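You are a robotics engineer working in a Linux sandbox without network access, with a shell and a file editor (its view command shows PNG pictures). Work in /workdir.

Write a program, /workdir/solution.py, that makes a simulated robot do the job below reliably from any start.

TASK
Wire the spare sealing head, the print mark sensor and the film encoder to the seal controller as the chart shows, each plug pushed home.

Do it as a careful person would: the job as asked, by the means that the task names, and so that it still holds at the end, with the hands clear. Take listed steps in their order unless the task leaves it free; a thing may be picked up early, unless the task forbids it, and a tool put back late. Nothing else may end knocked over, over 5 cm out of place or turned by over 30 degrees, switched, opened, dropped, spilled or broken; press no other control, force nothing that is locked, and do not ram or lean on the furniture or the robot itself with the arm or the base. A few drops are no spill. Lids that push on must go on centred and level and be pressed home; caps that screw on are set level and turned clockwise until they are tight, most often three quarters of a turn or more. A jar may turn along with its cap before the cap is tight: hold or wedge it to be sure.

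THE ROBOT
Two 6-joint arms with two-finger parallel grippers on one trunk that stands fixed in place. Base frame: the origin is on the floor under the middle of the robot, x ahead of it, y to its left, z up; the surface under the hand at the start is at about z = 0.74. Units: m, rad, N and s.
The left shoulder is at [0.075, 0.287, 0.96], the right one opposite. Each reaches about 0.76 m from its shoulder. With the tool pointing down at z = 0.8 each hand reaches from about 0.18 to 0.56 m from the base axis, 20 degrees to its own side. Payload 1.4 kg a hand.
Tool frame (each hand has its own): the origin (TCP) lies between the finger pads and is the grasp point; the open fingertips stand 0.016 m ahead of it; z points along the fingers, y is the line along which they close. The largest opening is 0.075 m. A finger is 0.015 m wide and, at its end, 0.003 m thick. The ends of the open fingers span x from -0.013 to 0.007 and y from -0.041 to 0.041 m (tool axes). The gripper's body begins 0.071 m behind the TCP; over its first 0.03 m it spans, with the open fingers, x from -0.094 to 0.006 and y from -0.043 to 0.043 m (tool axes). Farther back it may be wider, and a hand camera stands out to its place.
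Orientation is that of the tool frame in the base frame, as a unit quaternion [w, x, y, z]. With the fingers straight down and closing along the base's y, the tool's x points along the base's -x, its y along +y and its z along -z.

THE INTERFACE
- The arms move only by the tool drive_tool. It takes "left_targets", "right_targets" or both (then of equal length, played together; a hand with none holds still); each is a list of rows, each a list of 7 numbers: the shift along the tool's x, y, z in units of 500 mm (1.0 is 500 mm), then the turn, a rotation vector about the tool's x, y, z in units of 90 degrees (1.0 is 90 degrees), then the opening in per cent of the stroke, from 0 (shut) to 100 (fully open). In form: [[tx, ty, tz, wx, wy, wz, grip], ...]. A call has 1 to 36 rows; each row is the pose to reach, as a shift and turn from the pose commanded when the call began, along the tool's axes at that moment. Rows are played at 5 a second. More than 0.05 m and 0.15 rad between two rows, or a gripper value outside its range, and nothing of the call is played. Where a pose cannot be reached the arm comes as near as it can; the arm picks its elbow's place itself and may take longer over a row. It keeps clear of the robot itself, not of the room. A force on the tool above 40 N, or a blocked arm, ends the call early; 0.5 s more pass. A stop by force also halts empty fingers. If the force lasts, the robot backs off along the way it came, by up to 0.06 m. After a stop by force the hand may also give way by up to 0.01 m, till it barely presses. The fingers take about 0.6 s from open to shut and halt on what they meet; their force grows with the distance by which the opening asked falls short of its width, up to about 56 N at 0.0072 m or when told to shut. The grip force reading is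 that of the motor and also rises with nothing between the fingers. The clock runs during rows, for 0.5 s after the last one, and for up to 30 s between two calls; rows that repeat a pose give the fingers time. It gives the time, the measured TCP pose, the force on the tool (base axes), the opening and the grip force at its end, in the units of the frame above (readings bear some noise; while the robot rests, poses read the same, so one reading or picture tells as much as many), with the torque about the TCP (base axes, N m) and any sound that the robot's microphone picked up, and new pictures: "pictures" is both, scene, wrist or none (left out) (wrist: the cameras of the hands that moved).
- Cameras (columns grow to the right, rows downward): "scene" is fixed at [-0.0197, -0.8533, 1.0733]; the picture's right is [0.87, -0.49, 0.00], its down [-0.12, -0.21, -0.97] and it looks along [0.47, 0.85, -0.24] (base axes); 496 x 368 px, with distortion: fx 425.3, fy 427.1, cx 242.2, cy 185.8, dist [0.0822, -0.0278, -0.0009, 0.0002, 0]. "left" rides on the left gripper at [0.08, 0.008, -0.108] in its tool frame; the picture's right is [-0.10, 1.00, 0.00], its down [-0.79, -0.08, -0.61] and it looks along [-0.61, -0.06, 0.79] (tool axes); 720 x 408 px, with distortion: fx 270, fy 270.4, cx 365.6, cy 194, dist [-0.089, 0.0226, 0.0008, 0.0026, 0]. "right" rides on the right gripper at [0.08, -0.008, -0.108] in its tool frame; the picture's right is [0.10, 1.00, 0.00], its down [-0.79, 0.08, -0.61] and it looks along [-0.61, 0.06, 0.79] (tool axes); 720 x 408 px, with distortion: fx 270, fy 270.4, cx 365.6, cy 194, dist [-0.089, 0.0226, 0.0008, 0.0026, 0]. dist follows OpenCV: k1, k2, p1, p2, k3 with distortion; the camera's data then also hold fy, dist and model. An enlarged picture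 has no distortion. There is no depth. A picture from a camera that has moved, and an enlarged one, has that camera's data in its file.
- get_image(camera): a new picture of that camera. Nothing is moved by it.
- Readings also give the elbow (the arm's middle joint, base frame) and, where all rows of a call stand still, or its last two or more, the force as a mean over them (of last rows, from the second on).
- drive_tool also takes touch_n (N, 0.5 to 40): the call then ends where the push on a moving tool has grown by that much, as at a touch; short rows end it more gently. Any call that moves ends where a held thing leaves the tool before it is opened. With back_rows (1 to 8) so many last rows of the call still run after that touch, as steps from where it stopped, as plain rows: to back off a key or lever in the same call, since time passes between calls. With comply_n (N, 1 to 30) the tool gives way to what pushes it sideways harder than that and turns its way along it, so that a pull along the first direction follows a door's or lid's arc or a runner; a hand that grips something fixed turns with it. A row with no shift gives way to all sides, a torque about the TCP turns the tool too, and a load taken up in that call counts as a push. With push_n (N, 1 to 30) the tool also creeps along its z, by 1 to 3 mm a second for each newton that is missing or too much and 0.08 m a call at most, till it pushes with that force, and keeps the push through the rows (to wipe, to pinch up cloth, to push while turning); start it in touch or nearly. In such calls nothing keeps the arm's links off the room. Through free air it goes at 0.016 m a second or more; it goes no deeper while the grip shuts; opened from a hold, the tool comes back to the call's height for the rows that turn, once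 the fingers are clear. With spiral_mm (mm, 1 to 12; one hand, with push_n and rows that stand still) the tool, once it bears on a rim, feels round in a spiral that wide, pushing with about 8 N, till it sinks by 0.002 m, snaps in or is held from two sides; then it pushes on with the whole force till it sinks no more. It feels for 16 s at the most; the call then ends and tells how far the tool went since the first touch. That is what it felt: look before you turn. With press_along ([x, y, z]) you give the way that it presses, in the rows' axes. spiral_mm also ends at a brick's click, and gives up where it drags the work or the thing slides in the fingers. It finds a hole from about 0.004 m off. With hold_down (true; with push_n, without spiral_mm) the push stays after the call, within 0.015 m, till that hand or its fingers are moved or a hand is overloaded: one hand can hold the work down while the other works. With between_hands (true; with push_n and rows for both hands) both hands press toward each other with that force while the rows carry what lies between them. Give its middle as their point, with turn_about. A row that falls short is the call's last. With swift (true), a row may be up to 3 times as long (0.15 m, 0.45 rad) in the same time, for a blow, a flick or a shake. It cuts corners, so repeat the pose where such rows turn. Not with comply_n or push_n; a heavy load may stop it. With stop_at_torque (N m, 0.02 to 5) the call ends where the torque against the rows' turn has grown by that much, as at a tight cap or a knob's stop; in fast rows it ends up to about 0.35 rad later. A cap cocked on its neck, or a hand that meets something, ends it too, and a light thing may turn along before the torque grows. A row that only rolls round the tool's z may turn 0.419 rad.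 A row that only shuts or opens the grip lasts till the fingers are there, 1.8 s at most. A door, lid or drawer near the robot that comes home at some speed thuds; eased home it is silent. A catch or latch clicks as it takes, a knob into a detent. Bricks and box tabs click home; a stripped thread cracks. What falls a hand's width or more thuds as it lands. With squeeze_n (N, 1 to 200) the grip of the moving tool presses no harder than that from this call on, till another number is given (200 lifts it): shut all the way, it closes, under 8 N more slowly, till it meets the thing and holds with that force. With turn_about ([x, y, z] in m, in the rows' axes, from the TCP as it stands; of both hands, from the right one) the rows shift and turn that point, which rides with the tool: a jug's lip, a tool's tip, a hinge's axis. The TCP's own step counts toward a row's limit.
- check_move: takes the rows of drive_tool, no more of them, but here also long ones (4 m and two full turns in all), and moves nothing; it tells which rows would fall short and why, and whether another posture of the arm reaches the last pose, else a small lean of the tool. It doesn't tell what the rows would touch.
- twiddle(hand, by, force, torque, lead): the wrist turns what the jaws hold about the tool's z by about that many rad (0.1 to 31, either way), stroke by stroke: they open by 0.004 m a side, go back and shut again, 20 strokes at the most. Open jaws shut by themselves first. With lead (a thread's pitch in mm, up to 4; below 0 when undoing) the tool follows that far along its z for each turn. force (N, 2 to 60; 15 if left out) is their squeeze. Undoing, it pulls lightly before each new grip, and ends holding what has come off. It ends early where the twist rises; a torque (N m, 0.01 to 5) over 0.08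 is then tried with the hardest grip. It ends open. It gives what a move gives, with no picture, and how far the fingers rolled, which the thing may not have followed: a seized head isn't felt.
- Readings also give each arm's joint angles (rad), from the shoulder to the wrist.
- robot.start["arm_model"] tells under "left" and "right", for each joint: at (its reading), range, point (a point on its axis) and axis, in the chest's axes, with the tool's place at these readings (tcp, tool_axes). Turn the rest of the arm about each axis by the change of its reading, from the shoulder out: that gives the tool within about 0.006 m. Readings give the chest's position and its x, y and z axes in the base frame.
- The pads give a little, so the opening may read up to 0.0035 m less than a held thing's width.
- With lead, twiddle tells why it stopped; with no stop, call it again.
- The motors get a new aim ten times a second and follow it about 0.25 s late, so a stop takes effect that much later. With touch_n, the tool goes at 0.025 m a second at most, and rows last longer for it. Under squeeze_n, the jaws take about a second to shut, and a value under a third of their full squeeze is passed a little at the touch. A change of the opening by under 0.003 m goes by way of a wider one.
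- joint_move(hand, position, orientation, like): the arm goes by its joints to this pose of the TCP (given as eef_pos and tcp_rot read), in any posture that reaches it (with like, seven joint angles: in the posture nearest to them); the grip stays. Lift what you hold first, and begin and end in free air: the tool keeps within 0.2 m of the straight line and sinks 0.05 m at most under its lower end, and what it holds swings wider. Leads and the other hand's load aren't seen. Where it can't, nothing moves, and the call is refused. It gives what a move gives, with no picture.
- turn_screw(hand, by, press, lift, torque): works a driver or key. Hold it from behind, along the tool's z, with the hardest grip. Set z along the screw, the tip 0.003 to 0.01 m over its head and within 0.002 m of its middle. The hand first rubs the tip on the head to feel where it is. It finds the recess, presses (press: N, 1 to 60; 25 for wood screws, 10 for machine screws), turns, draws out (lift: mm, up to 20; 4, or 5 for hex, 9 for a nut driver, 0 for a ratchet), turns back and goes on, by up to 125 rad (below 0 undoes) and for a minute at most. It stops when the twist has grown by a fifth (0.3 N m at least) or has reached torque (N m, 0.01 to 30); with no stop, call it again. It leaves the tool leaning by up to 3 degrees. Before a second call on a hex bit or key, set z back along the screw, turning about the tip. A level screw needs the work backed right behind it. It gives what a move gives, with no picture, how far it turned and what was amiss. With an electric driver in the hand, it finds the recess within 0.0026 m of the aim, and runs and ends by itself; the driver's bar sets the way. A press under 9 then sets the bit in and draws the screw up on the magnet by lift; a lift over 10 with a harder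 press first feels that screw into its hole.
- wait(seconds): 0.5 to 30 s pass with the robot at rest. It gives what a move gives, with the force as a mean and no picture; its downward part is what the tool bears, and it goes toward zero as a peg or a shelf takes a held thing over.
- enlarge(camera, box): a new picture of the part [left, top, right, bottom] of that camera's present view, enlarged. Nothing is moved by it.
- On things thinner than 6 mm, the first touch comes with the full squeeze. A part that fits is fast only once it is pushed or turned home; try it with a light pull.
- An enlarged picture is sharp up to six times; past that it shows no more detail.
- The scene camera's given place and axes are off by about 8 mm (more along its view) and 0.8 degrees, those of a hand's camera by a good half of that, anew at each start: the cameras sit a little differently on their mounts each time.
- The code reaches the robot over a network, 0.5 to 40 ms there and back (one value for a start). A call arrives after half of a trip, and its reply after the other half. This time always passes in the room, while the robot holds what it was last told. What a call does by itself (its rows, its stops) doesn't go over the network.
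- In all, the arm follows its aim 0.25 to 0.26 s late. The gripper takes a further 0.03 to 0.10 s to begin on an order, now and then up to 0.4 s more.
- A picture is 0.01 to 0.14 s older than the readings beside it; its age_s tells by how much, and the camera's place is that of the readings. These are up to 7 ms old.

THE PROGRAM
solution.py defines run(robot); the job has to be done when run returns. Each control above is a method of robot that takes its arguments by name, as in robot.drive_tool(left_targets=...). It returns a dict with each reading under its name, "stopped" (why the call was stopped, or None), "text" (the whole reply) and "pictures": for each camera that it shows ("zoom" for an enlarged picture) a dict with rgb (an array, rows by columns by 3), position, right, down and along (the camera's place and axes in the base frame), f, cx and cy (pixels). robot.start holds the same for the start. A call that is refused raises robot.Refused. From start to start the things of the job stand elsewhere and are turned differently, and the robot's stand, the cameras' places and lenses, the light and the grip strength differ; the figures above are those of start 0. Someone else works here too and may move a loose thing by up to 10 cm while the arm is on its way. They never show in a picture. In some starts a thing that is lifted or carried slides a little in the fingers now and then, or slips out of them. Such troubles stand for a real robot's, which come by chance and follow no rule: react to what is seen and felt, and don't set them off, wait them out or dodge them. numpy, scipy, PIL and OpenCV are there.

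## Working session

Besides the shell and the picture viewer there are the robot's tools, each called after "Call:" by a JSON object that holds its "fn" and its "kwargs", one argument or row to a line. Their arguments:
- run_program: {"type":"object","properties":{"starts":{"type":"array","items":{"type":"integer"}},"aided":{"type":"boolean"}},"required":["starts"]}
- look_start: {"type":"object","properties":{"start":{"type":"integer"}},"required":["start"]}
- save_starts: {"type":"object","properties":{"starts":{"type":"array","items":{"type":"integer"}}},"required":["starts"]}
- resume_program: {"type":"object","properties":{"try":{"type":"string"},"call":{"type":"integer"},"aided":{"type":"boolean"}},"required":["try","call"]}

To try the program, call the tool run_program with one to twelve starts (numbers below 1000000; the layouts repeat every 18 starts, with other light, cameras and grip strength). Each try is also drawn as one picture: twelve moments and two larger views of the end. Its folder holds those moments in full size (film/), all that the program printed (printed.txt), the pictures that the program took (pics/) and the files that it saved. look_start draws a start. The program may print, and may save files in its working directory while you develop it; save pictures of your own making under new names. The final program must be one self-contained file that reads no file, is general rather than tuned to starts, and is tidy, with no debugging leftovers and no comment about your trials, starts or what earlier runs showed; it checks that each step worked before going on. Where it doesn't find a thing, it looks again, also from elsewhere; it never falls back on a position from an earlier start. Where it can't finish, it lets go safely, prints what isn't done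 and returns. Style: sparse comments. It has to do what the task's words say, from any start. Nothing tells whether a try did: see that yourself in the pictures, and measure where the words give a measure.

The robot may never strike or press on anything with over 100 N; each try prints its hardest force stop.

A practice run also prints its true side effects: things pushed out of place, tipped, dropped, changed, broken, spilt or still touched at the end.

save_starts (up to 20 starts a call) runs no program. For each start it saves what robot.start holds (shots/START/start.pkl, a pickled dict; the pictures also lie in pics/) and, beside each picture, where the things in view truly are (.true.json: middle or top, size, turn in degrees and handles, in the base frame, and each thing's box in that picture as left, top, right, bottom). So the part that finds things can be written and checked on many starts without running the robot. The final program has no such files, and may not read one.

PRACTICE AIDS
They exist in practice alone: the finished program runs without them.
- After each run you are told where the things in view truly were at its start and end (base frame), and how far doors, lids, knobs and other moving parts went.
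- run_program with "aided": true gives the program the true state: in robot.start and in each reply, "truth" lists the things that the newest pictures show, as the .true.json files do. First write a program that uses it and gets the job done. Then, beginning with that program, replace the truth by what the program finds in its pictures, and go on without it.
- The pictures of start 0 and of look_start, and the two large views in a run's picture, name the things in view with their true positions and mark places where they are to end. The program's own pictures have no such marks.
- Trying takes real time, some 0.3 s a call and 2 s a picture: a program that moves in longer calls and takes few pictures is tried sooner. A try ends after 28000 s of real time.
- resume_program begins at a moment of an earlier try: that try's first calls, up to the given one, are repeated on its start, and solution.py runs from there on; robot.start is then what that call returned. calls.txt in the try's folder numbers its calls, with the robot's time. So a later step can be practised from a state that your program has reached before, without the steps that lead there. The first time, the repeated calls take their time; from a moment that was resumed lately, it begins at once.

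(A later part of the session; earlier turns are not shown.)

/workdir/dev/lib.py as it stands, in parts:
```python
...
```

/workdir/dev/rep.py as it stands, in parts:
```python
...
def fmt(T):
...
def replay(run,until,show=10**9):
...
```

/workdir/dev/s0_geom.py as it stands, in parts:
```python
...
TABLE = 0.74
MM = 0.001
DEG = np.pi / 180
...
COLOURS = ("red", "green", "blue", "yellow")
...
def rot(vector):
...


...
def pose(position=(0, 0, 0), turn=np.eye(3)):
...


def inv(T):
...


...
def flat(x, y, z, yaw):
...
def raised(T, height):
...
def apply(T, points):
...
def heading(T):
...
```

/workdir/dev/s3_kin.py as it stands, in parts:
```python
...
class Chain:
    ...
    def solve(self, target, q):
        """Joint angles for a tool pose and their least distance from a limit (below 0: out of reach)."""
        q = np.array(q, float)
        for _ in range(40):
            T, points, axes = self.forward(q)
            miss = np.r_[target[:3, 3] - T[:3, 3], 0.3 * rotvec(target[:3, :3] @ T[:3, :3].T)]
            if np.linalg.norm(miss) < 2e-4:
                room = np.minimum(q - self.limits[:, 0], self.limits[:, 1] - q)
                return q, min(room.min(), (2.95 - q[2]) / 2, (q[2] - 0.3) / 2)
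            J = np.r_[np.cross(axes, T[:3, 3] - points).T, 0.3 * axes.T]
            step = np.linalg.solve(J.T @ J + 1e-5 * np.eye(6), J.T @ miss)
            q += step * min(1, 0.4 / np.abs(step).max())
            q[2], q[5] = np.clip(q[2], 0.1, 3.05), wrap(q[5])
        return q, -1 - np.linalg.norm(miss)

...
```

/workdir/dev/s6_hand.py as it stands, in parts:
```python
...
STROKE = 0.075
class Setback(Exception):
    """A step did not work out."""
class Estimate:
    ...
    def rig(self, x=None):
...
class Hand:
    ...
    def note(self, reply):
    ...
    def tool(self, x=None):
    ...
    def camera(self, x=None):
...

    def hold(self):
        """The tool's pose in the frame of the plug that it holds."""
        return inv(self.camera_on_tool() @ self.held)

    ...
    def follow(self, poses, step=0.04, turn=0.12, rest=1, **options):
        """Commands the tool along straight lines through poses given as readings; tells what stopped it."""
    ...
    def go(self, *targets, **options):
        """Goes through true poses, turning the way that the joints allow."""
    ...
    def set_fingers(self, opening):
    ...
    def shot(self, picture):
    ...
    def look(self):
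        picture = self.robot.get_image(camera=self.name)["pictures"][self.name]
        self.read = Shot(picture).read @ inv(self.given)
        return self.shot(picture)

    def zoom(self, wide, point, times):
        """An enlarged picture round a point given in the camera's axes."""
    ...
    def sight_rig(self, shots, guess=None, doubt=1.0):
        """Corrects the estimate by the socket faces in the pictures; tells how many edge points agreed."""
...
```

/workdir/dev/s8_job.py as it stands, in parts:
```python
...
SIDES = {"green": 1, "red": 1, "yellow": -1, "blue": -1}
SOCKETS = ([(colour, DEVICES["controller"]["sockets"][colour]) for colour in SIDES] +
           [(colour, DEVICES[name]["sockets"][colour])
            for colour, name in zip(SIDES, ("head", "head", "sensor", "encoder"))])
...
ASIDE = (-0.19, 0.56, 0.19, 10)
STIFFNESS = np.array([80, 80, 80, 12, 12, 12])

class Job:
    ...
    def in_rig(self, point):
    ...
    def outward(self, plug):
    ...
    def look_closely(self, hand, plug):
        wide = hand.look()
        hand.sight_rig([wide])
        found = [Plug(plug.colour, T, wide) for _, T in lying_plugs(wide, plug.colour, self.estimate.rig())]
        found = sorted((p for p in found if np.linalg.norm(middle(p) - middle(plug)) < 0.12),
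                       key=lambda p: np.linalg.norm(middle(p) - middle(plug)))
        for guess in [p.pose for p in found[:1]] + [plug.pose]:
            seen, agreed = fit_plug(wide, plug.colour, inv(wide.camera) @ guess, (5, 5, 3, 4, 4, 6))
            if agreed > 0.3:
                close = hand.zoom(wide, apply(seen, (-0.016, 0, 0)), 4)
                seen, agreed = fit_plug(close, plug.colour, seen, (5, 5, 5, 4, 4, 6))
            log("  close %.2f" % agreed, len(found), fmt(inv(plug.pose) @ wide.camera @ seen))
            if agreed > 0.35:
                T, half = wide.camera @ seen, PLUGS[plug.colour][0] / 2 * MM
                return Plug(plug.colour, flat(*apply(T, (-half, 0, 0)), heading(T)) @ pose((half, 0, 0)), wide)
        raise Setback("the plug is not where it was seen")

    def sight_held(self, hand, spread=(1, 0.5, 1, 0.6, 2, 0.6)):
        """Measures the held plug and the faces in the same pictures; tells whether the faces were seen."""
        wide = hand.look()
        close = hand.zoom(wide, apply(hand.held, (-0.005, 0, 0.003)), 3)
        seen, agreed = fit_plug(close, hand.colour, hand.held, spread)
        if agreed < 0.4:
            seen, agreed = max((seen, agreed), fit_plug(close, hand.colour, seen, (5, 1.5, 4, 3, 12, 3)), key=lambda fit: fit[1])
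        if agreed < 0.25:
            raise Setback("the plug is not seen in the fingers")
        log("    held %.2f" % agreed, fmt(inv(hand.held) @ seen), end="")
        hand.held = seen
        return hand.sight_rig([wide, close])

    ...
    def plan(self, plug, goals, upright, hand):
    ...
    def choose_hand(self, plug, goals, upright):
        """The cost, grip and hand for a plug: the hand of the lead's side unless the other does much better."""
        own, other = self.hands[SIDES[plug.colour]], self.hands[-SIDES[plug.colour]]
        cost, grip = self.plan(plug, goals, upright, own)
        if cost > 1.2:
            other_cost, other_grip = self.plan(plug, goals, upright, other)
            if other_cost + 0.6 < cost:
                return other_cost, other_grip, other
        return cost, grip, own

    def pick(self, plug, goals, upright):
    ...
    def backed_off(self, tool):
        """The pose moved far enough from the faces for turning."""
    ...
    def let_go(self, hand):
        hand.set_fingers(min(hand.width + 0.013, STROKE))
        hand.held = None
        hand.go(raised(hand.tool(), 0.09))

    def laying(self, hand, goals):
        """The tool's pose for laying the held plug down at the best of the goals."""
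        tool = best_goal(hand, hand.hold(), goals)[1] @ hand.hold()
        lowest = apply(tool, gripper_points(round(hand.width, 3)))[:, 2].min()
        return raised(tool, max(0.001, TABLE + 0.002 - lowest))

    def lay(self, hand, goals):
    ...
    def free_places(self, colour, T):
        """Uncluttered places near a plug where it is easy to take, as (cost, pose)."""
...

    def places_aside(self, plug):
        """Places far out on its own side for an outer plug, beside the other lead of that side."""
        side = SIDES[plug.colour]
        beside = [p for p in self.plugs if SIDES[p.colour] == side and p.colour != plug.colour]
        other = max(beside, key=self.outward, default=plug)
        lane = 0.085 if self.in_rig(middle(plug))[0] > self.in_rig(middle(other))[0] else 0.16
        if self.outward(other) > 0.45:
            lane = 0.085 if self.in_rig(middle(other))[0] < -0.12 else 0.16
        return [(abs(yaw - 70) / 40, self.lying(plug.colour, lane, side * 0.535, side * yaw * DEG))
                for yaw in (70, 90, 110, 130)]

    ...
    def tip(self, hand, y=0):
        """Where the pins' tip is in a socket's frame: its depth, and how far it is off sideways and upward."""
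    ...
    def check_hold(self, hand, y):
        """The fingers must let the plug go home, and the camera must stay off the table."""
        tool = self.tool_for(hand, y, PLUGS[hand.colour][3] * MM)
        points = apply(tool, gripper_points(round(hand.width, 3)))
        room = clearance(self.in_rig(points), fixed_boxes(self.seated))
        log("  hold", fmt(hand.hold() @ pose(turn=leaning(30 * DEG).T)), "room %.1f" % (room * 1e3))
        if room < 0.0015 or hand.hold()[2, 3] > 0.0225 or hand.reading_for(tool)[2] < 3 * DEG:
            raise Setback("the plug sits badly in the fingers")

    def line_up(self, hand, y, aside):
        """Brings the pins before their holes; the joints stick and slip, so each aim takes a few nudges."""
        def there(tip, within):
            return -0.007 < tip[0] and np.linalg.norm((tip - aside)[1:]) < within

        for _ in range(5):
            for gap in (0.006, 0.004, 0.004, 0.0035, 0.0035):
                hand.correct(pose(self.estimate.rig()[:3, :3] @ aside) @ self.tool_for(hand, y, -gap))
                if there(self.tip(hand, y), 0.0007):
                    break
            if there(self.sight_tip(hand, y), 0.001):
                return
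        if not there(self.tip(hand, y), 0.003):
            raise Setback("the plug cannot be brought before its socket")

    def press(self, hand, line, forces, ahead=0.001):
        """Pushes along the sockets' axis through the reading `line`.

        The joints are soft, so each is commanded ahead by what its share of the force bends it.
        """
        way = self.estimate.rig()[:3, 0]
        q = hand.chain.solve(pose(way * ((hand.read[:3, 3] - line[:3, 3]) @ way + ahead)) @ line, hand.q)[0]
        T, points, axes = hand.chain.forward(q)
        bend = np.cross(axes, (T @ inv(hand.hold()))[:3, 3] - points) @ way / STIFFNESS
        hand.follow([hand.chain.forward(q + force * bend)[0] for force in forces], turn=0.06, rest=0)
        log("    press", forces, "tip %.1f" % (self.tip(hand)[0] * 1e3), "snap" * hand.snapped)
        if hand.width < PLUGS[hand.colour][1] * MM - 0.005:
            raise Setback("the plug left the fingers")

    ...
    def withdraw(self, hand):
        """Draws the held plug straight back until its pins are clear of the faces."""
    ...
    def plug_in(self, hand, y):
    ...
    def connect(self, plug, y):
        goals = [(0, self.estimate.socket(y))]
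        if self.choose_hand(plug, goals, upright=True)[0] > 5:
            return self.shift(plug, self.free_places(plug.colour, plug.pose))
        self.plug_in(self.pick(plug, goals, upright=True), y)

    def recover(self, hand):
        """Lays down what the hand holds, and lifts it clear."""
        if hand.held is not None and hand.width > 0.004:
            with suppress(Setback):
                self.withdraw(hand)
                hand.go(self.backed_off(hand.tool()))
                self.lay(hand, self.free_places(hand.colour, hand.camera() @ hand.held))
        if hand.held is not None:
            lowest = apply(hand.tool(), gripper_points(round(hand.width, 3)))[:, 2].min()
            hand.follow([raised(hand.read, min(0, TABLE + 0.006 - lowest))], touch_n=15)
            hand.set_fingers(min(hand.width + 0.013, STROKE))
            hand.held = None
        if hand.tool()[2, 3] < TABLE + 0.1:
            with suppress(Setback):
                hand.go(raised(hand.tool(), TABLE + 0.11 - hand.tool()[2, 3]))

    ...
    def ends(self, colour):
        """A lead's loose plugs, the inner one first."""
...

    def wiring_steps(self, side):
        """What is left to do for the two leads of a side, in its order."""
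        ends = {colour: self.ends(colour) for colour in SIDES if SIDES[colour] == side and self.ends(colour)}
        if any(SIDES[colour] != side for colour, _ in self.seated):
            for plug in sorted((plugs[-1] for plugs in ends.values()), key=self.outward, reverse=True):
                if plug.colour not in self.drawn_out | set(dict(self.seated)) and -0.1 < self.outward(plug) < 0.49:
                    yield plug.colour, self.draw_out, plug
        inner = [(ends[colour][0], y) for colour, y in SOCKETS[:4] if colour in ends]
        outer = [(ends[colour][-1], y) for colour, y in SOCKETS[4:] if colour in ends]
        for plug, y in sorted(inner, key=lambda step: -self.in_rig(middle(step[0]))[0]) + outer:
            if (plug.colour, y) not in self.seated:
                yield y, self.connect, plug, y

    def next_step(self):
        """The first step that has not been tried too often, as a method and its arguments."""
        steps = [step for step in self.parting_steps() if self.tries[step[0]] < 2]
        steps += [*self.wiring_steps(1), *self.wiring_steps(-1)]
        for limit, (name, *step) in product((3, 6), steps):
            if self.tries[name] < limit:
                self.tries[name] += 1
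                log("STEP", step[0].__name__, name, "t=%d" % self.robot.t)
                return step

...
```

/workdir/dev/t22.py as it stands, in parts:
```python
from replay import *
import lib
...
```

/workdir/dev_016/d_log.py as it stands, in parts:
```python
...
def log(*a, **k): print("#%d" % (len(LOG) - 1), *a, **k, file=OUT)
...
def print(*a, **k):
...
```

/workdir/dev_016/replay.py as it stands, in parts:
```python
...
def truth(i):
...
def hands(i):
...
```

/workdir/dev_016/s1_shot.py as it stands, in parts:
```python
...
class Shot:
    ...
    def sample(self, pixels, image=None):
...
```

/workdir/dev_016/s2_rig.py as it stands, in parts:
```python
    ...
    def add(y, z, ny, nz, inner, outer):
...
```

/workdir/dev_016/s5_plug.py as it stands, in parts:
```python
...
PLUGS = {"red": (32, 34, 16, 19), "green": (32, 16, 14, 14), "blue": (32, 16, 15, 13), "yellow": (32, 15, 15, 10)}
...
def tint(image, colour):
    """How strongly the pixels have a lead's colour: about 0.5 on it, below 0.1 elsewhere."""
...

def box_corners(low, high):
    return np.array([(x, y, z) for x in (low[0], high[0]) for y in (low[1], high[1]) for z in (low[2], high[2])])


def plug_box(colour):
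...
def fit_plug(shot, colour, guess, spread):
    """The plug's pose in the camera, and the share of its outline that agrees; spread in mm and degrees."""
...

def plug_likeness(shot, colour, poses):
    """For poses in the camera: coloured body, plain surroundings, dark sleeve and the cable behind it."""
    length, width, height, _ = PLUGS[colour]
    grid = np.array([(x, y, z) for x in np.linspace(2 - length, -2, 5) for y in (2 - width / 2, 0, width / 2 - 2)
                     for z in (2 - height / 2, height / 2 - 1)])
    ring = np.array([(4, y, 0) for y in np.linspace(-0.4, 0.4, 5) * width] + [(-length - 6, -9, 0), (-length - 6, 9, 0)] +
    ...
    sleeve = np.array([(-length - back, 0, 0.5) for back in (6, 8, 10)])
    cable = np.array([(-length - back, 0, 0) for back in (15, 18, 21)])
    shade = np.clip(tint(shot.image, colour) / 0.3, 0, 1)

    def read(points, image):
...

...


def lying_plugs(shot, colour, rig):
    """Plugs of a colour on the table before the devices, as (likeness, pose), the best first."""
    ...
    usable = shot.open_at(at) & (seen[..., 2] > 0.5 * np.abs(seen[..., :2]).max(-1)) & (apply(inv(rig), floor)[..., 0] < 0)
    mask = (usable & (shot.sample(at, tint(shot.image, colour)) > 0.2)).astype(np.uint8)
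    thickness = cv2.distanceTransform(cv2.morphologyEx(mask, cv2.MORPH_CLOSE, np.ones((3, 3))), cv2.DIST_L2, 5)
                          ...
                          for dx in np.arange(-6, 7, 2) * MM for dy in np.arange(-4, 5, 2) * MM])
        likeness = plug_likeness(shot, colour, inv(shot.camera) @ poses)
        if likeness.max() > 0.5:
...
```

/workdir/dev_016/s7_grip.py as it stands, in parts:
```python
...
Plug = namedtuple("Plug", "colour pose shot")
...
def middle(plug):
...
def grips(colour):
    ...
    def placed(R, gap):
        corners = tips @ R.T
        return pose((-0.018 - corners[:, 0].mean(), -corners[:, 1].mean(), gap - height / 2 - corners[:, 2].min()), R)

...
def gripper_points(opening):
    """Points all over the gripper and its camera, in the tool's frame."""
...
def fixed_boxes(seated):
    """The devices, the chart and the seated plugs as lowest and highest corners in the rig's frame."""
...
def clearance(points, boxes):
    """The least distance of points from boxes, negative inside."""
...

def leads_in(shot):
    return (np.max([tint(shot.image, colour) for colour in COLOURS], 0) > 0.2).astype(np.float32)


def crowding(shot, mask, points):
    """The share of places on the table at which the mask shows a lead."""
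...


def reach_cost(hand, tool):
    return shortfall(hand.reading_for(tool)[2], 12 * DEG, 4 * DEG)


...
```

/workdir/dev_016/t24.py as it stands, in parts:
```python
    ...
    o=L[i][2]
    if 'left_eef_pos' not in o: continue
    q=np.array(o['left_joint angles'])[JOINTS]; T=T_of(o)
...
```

```bash
cd /workdir/dev && cat > ed.py <<'E'
def sub(f,a,b):
    s=open(f).read(); assert s.count(a)==1,(f,a,s.count(a)); open(f,'w').write(s.replace(a,b))
def between(f,a,b,new):
    s=open(f).read(); i=s.index(a); j=s.index(b,i) if b else len(s); open(f,'w').write(s[:i]+new+s[j:])
E
grep -h "STEP\|width" ../runs/01[567]_*/trace.txt | awk '/STEP/{s=$0} /width/{c=(s~/blue|-35|-314/)?"b":(s~/yellow|-105|-212/)?"y":(s~/green| 105|\(105|225/)?"g":"r"; if (s!~/\(.green|\(.red/) h[c" "$3]++} END{for(k in h) print k,h[k]}' | sort | tr '\n' ';'; echo
python - <<'E'
from ed import *
sub('s3_kin.py',"(q[2] - 0.3) / 2","(q[2] - 0.3) / 3")
sub('s7_grip.py',"pose((-0.018 - corners","pose((-0.02 - corners")
f='s5_plug.py'
sub(f,'''def box_corners(low, high):''','''def leads_in(shot, colours=COLOURS):
    return (np.max([tint(shot.image, colour) for colour in colours], 0) > 0.2).astype(np.float32)


def bridged_tint(shot, colour):
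    """A picture's tint, carried on under other leads that lie across."""
    own = tint(shot.image, colour)
    across = cv2.dilate(leads_in(shot, set(COLOURS) - {colour}), np.ones((3, 3)))
    return np.maximum(own, across * cv2.morphologyEx(own, cv2.MORPH_CLOSE, np.ones((9, 9))))


def box_corners(low, high):''')
sub(f,"def plug_likeness(shot, colour, poses):","def plug_likeness(shot, shade, colour, poses):")
sub(f,"    shade = np.clip(tint(shot.image, colour) / 0.3, 0, 1)\n","")
sub(f,'''    mask = (usable & (shot.sample(at, tint(shot.image, colour)) > 0.2)).astype(np.uint8)''','''    shade = np.clip(bridged_tint(shot, colour) / 0.3, 0, 1)
    mask = (usable & (shot.sample(at, shade) > 0.67)).astype(np.uint8)''')
sub(f,"plug_likeness(shot, colour, inv","plug_likeness(shot, shade, colour, inv")
between('s7_grip.py','def leads_in(shot):','def crowding','')
sub('s7_grip.py','def reach_cost(hand, tool):','''def is_covered(plug):
    """Whether another lead lies across the plug or its sleeve."""
    low, high = plug_box(plug.colour)
    top = np.array(list(product(np.linspace(low[0] - 0.008, -0.002, 14), np.linspace(low[1], high[1], 7)[1:-1], [high[2]])))
    return crowding(plug.shot, leads_in(plug.shot, set(COLOURS) - {plug.colour}), apply(plug.pose, top)) > 0.08


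def reach_cost(hand, tool):''')
f='s8_job.py'
between(f,'        found = [Plug(plug.colour, T, wide) for','    def sight_held','''        near = [T for _, T in lying_plugs(wide, plug.colour, self.estimate.rig())
                if np.linalg.norm(T[:3, 3] - plug.pose[:3, 3]) < 0.12]
        guesses = [inv(wide.camera) @ T for T in near + [plug.pose]]
        guesses += [pose(share * guesses[0][:3, 3]) @ guesses[0] for share in (-0.15, 0.15)]
        for guess in guesses:
            seen, agreed = fit_plug(wide, plug.colour, guess, (5, 5, 3, 4, 4, 6))
            if agreed > 0.3:
                close = hand.zoom(wide, apply(seen, (-0.016, 0, 0)), 4)
                seen, agreed = fit_plug(close, plug.colour, seen, (5, 5, 5, 4, 4, 6))
                log("  close %.2f" % agreed, len(near), fmt(inv(plug.pose) @ wide.camera @ seen))
                if agreed > 0.38:
                    T, half = wide.camera @ seen, PLUGS[plug.colour][0] / 2 * MM
                    return Plug(plug.colour, flat(*apply(T, (-half, 0, 0)), heading(T)) @ pose((half, 0, 0)), wide)
        raise Setback("the plug is not where it was seen")

''')
sub(f,'''        if cost > 1.2:
            other_cost, other_grip = self.plan(plug, goals, upright, other)
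            if other_cost + 0.6 < cost:''','''        if cost > 0.5:
            other_cost, other_grip = self.plan(plug, goals, upright, other)
            if other_cost + 0.5 < cost:''')
sub(f,"if room < 0.0015 or","if room < 0.001 or")
sub(f,"if not there(self.tip(hand, y), 0.003):","if np.linalg.norm(self.tip(hand, y)) > 0.02:")
sub(f,'''    def places_aside(self, plug):''','''    def roll_over(self, hand):
        """Lets go of the held plug so steeply that it comes to lie on its next side."""
        rolled = [(cost, place @ pose(turn=rot((way * 62 * DEG, 0, 0))))
                  for cost, place in self.free_places(hand.colour, hand.camera() @ hand.held) for way in (-1, 1)]
        points = apply(hand.hold(), gripper_points(round(hand.width + RELEASE, 3)))
        self.lay(hand, [(cost, place) for cost, place in rolled
                        if clearance(self.in_rig(apply(place, points)), fixed_boxes(self.seated)) > 0.02])

    def places_aside(self, plug):''')
sub(f,'''        self.plug_in(self.pick(plug, goals, upright=True), y)
''','''        hand = self.pick(plug, goals, upright=True)
        # Only the blue plug has a flat connector, and on its side it is a millimetre narrower.
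        if plug.colour == "blue" and (hand.width < 0.01435) != (self.tries[y] % 3 == 0):
            return self.roll_over(hand)
        self.plug_in(hand, y)
''')
sub(f,"gripper_points(round(hand.width, 3)))[:, 2].min()\n        return raised","gripper_points(round(hand.width + RELEASE, 3)))[:, 2].min()\n        return raised")
s=open(f).read().replace("min(hand.width + 0.013, STROKE)","hand.width + RELEASE").replace("STIFFNESS = ","RELEASE = 0.013\nSTIFFNESS = "); open(f,'w').write(s)
between(f,'    def recover(self, hand):','        if hand.tool()[2, 3] < TABLE + 0.1','''    def recover(self, hand):
        """Lays down what the hand holds, and lifts it clear."""
        if hand.holds():
            with suppress(Setback):
                self.withdraw(hand)
                hand.go(self.backed_off(hand.tool()))
                self.lay(hand, self.free_places(hand.colour, hand.camera() @ hand.held))
        if hand.holds():
            lowest = apply(hand.tool(), gripper_points(round(hand.width, 3)))[:, 2].min()
            hand.follow([raised(hand.read, min(0, TABLE + 0.006 - lowest))], touch_n=15)
        if hand.held is not None:
            hand.set_fingers(hand.width + RELEASE)
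            hand.held = None
''')
sub(f,"if hand.width < PLUGS[hand.colour][1] * MM - 0.005:","if not hand.holds():")
sub('s6_hand.py','''    def hold(self):''','''    def holds(self):
        return self.held is not None and self.width > PLUGS[self.colour][1] * MM - 0.005

    def hold(self):''')
between(f,'    def wiring_steps(self, side):','    def next_step','''    def wiring_steps(self, side):
        """What is left to do for a side's two leads: drawing out, the controller's ends, the devices' ends."""
        steps = []
        for colour in (colour for colour in SIDES if SIDES[colour] == side and self.ends(colour)):
            inner, outer = self.ends(colour)[0], self.ends(colour)[-1]
            near, far = (y for c, y in SOCKETS if c == colour)
            loose = colour not in self.drawn_out | set(dict(self.seated)) and -0.1 < self.outward(outer) < 0.49
            stages = ((loose and any(SIDES[c] != side for c, _ in self.seated), -self.outward(outer), (colour, self.draw_out, outer)),
                      ((colour, near) not in self.seated, -self.in_rig(middle(inner))[0], (near, self.connect, inner, near)),
                      ((colour, far) not in self.seated, abs(far), (far, self.connect, outer, far)))
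            covered = False
            for stage, (needed, rank, step) in enumerate(stages):
                if needed:
                    covered |= is_covered(step[2])
                    steps.append(((covered, stage, rank), step))
        return [step for _, step in sorted(steps, key=lambda entry: entry[0])]

''')
E
cat > t31.py <<'E'
from rep import *
import time
# detection on all 18 start surveys: found / true, false ones, covered flags
for i in range(18):
    L,est,Hs=hands(i); T=truth(i); best={}; false=[]; cov=set()
    for h,H in Hs.items():
        s=H.shot(L[1][2]['pictures'][h]); t=np.median(s.rgb[30:150,120:600],(0,1))+1; H.gains=t.mean()/t
        s=H.shot(L[1][2]['pictures'][h]); H.sight_rig([s])
        for c in COLOURS:
            for lk,P in lying_plugs(s,c,est.rig()):
                d=[np.linalg.norm((P-Q)[:2,3]) for Q in T[c]]
                if min(d)>0.03: false.append((c[0],round(lk,2),(P[:2,3]*1e3).round()))
                else:
                    k=c[0]+str(np.argmin(d)); best[k]=max(best.get(k,0),lk)
                    if is_covered(Plug(c,P,s)): cov.add(k+h[0])
    print(i,len(best),'%.2f'%min(best.values()),false,cov)
E
python t31.py
```

```text
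b -0.2 1;b -0.7 1;b -0.8 3;b -0.9 19;b -1.0 15;b -1.1 10;b -1.2 3;b -16.0 5;b -9.0 1;g -0.7 2;g -0.8 2;g -0.9 13;g -1.0 15;g -1.1 8;g -1.2 2;g -1.4 1;g -16.0 7;g -2.7 1;g -3.1 1;g 0.2 1;r -0.7 4;r -0.8 4;r -0.9 6;r -1.0 14;r -1.1 3;r -1.2 4;r -1.4 2;r -34.0 7;y -0.7 2;y -0.8 3;y -0.9 6;y -1.0 17;y -1.1 19;y -1.2 3;y -1.3 2;y -1.4 2;y -15.0 3;y 1.7 1;Traceback (most recent call last):
  File "/workdir/dev/t31.py", line 5, in <module>
    L,est,Hs=hands(i); T=truth(i); best={}; false=[]; cov=set()
             ^^^^^
NameError: name 'hands' is not defined. Did you mean: 'Hand'?
```

```bash
cd /workdir/dev && python - <<'E'
from ed import *
sub('s8_job.py','(hand.width < 0.01435) != (self.tries[y] % 3 == 0)','hand.width < 0.01445')
sub('t31.py','from rep import *','from replay import *')
E
python t31.py
```

```text
0 8 0.80 [] set()
1 8 0.81 [] set()
2 8 0.81 [] set()
3 8 0.83 [] set()
4 7 0.83 [] {'g1r'}
5 8 0.83 [] set()
6 7 0.85 [] set()
7 8 0.76 [] set()
8 8 0.79 [] set()
9 8 0.79 [] set()
10 4 0.91 [('r', np.float32(0.84), array([365., 385.])), ('g', np.float32(0.91), array([464., 328.])), ('y', np.float32(0.94), array([416., 253.])), ('g', np.float32(0.8), array([464., 332.])), ('y', np.float32(0.85), array([416., 258.]))] set()
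11 8 0.81 [('g', np.float32(0.58), array([388., 316.]))] set()
12 8 0.82 [] set()
13 8 0.83 [] set()
14 8 0.77 [] set()
15 8 0.84 [] set()
16 8 0.83 [] set()
17 8 0.83 [] set()
```

```bash
cd /workdir/dev && cat > t32.py <<'E'
from replay import *
import rep
L,est,Hs=hands(11); print({c:[(P[:2,3]*1e3).round() for P in v] for c,v in truth(11).items()})
ims=[]
for h,H in Hs.items():
    s=H.shot(L[1][2]['pictures'][h]); t=np.median(s.rgb[30:150,120:600],(0,1))+1; H.gains=t.mean()/t
    s=H.shot(L[1][2]['pictures'][h]); H.sight_rig([s])
    for lk,P in lying_plugs(s,'green',est.rig()): print(h,lk,P[:2,3])
R,job=rep.replay('017_start7',18); R.until=999
for i in (41,45,51):
    H=job.hands[1]; k=max(j for j in range(i) if 'left_eef_pos' in R.L[j][2]); H.note(R.L[k][2]); R.i=i-1
    if R.L[i][0]!='get_image' or R.L[i][1]['camera']!='left': print(i,R.L[i][:2]); continue
    s=H.look(); H.sight_rig([s])
    print(i,[(c[0],round(float(lk),2),(job.in_rig(P[:3,3])[:2]*1e3).round(),is_covered(Plug(c,P,s))) for c in COLOURS for lk,P in lying_plugs(s,c,job.estimate.rig())])
E
python t32.py 2>&1 | sed 's/array//g; s/np\.//g'
```

```text
{'red': [([293., 279.]), ([ 309., -204.])], 'green': [([391., 350.]), ([ 454., -127.])], 'blue': [([346., 105.]), ([ 323., -377.])], 'yellow': [([450., 105.]), ([ 407., -375.])]}
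left 0.9244305 [0.389 0.36 ]
left 0.77177304 [ 0.465 -0.121]
right 0.81059456 [ 0.463 -0.119]
right 0.5791689 [0.388 0.316]
41 ('drive_tool', {'left_targets': [[0.03388874472918735, 0.004086287124701493, -0.0477492370716206, 0.02066210645873316, 0.019756789467466115, 0.06193444325836671, 37.333333333333336], [0.06777748945837492, 0.008172574249403208, -0.09549847414324086, 0.04132421291746634, 0.03951357893493218, 0.12386888651673338, 37.333333333333336], [0.10166623418756227, 0.01225886137410459, -0.14324771121486146, 0.06198631937619953, 0.0592703684023983, 0.18580332977510008, 37.333333333333336], [0.1355549789167496, 0.016345148498806028, -0.19099694828648162, 0.08264842583493268, 0.07902715786986442, 0.24773777303346672, 37.333333333333336], [0.16944372364593718, 0.020431435623507466, -0.23874618535810221, 0.10331053229366582, 0.09878394733733047, 0.30967221629183345, 37.333333333333336], [0.20333246837512453, 0.024517722748209014, -0.28649542242972237, 0.12397263875239899, 0.11854073680479653, 0.3716066595502001, 37.333333333333336], [0.23722121310431188, 0.028604009872910507, -0.33424465950134274, 0.14241238618101884, 0.13533578271923546, 0.4336549699282883, 37.333333333333336], [0.27110995783349945, 0.032690296997612056, -0.38199389657296334, 0.16083109480117183, 0.152101152153834, 0.49571762147380394, 37.333333333333336], [0.3049987025626868, 0.036776584122313494, -0.4297431336445835, 0.17922839976287705, 0.16883633235314827, 0.557794847608767, 37.333333333333336], [0.33888744729187414, 0.04086287124701493, -0.4774923707162039, 0.19760387965906773, 0.18554073087844863, 0.61988691954784, 37.333333333333336], [0.3727761920210617, 0.044949158371716535, -0.5252416077878242, 0.21595705286880848, 0.20221367046972996, 0.6819941486280872, 37.333333333333336], [0.40666493675024906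, 0.04903544549641803, -0.5729908448594446, 0.2342873732825874, 0.2188543830383813, 0.7441168890414921, 37.333333333333336], [0.40666493675024906, 0.04903544549641797, -0.5729908448594446, 0.2342873732825874, 0.21885438303838134, 0.7441168890414921, 37.333333333333336]]})
45 [('r', 0.84, ([-113.,  350.]), True_), ('r', 0.8, ([-145., -137.]), False_), ('g', 0.95, ([-93.,  68.]), False_), ('b', 0.87, ([-99., -68.]), False_), ('y', 0.97, ([-126.,  175.]), False_), ('y', 0.84, ([-107., -316.]), False_)]
51 [('r', 0.9, ([-113.,  347.]), True_), ('g', 0.89, ([-86., 549.]), False_), ('g', 0.85, ([-92.,  65.]), False_), ('y', 0.79, ([-126.,  172.]), False_)]
```

```bash
cd /workdir/dev && wc -l s*.py d_log.py && cat d_log.py && cat build.sh && cat s0_geom.py s1_shot.py
```

```text
   81 s0_geom.py
   89 s1_shot.py
   96 s2_rig.py
   46 s3_kin.py
   70 s4_fingers.py
  173 s5_plug.py
  237 s6_hand.py
  149 s7_grip.py
  468 s8_job.py
   22 stats.py
   41 d_log.py
 1472 total


# ---- dev only
import pickle, time
np.set_printoptions(precision=4, suppress=True, linewidth=170)
LOG = []
class Spy:
    def __init__(s, robot):
        s.r = robot; s.start = robot.start; s.Refused = robot.Refused; LOG.append(("start", {}, robot.start)); s.t = 0
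    def __getattr__(s, name):
        f = getattr(s.r, name)
        def call(**k):
            o = f(**k); LOG.append((name, k, dict(o, pictures={c: {a: b for a, b in p.items() if a != "rgb"} for c, p in o.get("pictures", {}).items()}))); s.t = o.get("time", s.t)
            return o
        return call
def keep(tag, *things): LOG.append(("keep:" + tag, {}, things))
def dump(): pickle.dump(LOG, open("log.pkl", "wb"))
def fmt(T): 
    x = untwist(T); return "%s mm %s deg" % (np.round(x[:3] * 1e3, 1), np.round(x[3:] / DEG, 1))
import io
OUT = io.StringIO()
def log(*a, **k): print("#%d" % (len(LOG) - 1), *a, **k, file=OUT)
def desc(g):
    if g is None: return None
    R=g.tool[:3,:3]@np.diag([-1.,1,-1]); y,l,t=Rotation.from_matrix(R).as_euler('ZXY',degrees=True); return 'y%d l%d t%d %s%2d'%(round(y),round(l),round(-t),'H' if g.high else ' ',g.opening*1e3)
_print = print
def print(*a, **k):
    _print(*a, **k)
    if "file" not in k:
        _print("!!", *a, **k, file=OUT)
        if OUT.getvalue().count("!!") == CAP: raise Enough()
CAP = 4
class Enough(Exception): pass
def run(robot):
    robot = Spy(robot); job = Job(robot); t = time.time()
    try:
        job.work()
    except Enough: pass
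    finally:
        _print("seated", len(job.seated), "steps", sum(job.tries.values()), "t %d real %d" % (robot.t, time.time() - t))
        open("trace.txt", "w").write(OUT.getvalue()); dump()
#!/bin/bash
cd /workdir/dev; cat s[0-9]_*.py "$@" > ../solution.py; python -m py_compile ../solution.py && wc -l ../solution.py
"""Wires the sealing head, the mark sensor and the encoder to the seal controller.

The arms' readings are degrees off, so every step is steered by the hand's camera:
edge models of the socket faces, the plugs and the fingertips are fitted to its pictures.
"""
from collections import Counter, namedtuple
from contextlib import suppress
from functools import lru_cache
from itertools import product

import cv2
import numpy as np
from scipy.spatial.transform import Rotation

TABLE = 0.74
MM = 0.001
DEG = np.pi / 180
HANDS = ("left", "right")
COLOURS = ("red", "green", "blue", "yellow")


# ---------------------------------------------------------------- poses

def rot(vector):
    return cv2.Rodrigues(np.array(vector, float))[0]


def rotvec(matrix):
    return Rotation.from_matrix(matrix).as_rotvec()


def pose(position=(0, 0, 0), turn=np.eye(3)):
    T = np.eye(4)
    T[:3, :3], T[:3, 3] = turn, position
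    return T


def inv(T):
    return pose(-T[:3, :3].T @ T[:3, 3], T[:3, :3].T)


def twist(x):
    return pose(x[:3], rot(x[3:6]))


def untwist(T):
    return np.r_[T[:3, 3], rotvec(T[:3, :3])]


def flat(x, y, z, yaw):
    return pose((x, y, z), rot((0, 0, yaw)))


def raised(T, height):
    return pose((0, 0, height)) @ T


def apply(T, points):
    return np.asarray(points, float) @ T[:3, :3].T + T[:3, 3]


def unit(v):
    return v / (np.linalg.norm(v, axis=-1, keepdims=True) + 1e-12)


def heading(T):
    return np.arctan2(T[1, 0], T[0, 0])


def wrap(angle):
    return (angle + np.pi) % (2 * np.pi) - np.pi


def leaning(tilt):
    """The tool's axes with the fingers pointing down and, by tilt, along +x."""
    return rot((0, -tilt, 0)) @ np.diag([-1.0, 1.0, -1.0])


def jacobian(function, x, step=1e-5):
    y = function(x)
    return y, np.stack([(function(x + step * e) - y) / step for e in np.eye(len(x))], -1)


# ---------------------------------------------------------------- pictures

class Shot:
    """A picture with its lens; points are given in the camera's axes."""

    def __init__(self, picture, gains=1.0):
        self.rgb = np.minimum(picture["rgb"] * np.float32(gains), 255).astype(np.float32)
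        self.image = cv2.GaussianBlur(self.rgb, (0, 0), 0.7)
        self.light = cv2.GaussianBlur((self.rgb / 255) ** 2.2, (0, 0), 0.7)
        self.size = np.array(self.rgb.shape[1::-1])
        self.f = np.array([picture["f"], picture.get("fy", picture["f"])])
        self.centre = np.array([picture["cx"], picture["cy"]])
        self.dist = np.array(picture.get("dist", np.zeros(5)), float)
        self.hidden = np.zeros(self.rgb.shape[:2], np.uint8)
        axes = np.stack([picture[k] for k in ("right", "down", "along")], 1)
        self.camera = self.read = pose(picture["position"], Rotation.from_matrix(axes).as_matrix())

    def pixels(self, points):
        depth = np.maximum(points[..., 2], 1e-3)
        x, y = np.clip(points[..., 0] / depth, -3, 3), np.clip(points[..., 1] / depth, -3, 3)
        k1, k2, p1, p2, k3 = self.dist
        r = x * x + y * y
        g = 1 + r * (k1 + r * (k2 + r * k3))
        u = x * g + 2 * p1 * x * y + p2 * (r + 2 * x * x)
        v = y * g + 2 * p2 * x * y + p1 * (r + 2 * y * y)
        return np.stack([u, v], -1) * self.f + self.centre

    def rays(self, pixels):
        K = np.array([[self.f[0], 0, self.centre[0]], [0, self.f[1], self.centre[1]], [0, 0, 1]])
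        xy = cv2.undistortPoints(np.array(pixels, float).reshape(-1, 1, 2), K, self.dist)[:, 0]
        return np.c_[xy, np.ones(len(xy))]

    def inside(self, pixels, margin=2):
        return np.all((pixels >= margin) & (pixels <= self.size - 1 - margin), -1)

    def open_at(self, pixels):
        return self.inside(pixels) & (self.sample(pixels, self.hidden) == 0)

    def sample(self, pixels, image=None):
        image = self.image if image is None else image
        count = pixels.size // 2
        grid = np.resize(pixels.astype(np.float32), (count // 1000 + 1, 1000, 2))
        out = cv2.remap(image, grid, None, cv2.INTER_LINEAR, borderMode=cv2.BORDER_REPLICATE)
        return out.reshape((-1,) + image.shape[2:])[:count].reshape(pixels.shape[:-1] + image.shape[2:])

    def profiles(self, points, ways, reach):
        """Light along lines across model points, whose ways are their outward and tangent directions."""
        at = self.pixels(points)
        along = unit(self.pixels(points + 1e-4 * ways[:, 1]) - at)
        across = along[:, ::-1] * [1, -1]
        across *= np.sign(np.sum(across * (self.pixels(points + 1e-4 * ways[:, 0]) - at), 1))[:, None]
        line = at[:, None] + np.arange(-reach, reach + 1)[:, None] * across[:, None]
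        return at, across, sum(self.sample(line + k * along[:, None], self.light) for k in (-1, 0, 1)) / 3

    def find_edges(self, points, ways, change, reach, least):
        """Seeks steps of the given colour from inside to outside: their pixels, directions and relative sizes."""
        at, across, profile = self.profiles(points, ways, reach + 2)
        step = np.einsum("nkc,nc->nk", profile[:, 2:] - profile[:, :-2], change)
        shift, size = best_peaks(step, 0.5 * step[:, 1:-1] / (profile[:, 2:-2].mean(2) + 0.01))
        return at + shift[:, None] * across, across, size * (size > least) * self.open_at(at)


def best_peaks(step, worth):
    """In each row the offset from the middle of the best peak, near ones preferred, and its worth."""
    reach = worth.shape[1] // 2
    worth = worth * (step[:, 1:-1] >= step[:, :-2]) * (step[:, 1:-1] > step[:, 2:])
    best = np.argmax(worth * np.exp(-0.5 * (np.arange(-reach, reach + 1) / (reach + 0.5)) ** 2), 1)
    rows = np.arange(len(step))
    a, b, c = (step[rows, best + k] for k in range(3))
    return best - reach + np.clip(0.5 * (a - c) / np.minimum(a - 2 * b + c, -1e-9), -0.5, 0.5), worth[rows, best]


def fit_edges(measure, prior, reaches, start=None):
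    """Robust least squares of unknowns with zero mean and the given covariance.

    measure(x, reach) gives a function of x for the pixel residuals, and their weights.
    """
    information = np.linalg.inv(prior)
    x = np.zeros(len(prior)) if start is None else start.copy()
    for reach in reaches:
        residuals, weights = measure(x, reach)
        for scale in (0.6, 0.35, 0.25):
            r, J = jacobian(residuals, x)
            w = weights / (1 + (r / max(0.6, scale * reach)) ** 2) ** 2
            H = J.T @ (J * w[:, None]) + information
            x = x - np.linalg.solve(H, J.T @ (w * r) + information @ x)
    return x, np.linalg.inv(H), np.where(weights > 0, residuals(x), np.inf)
```

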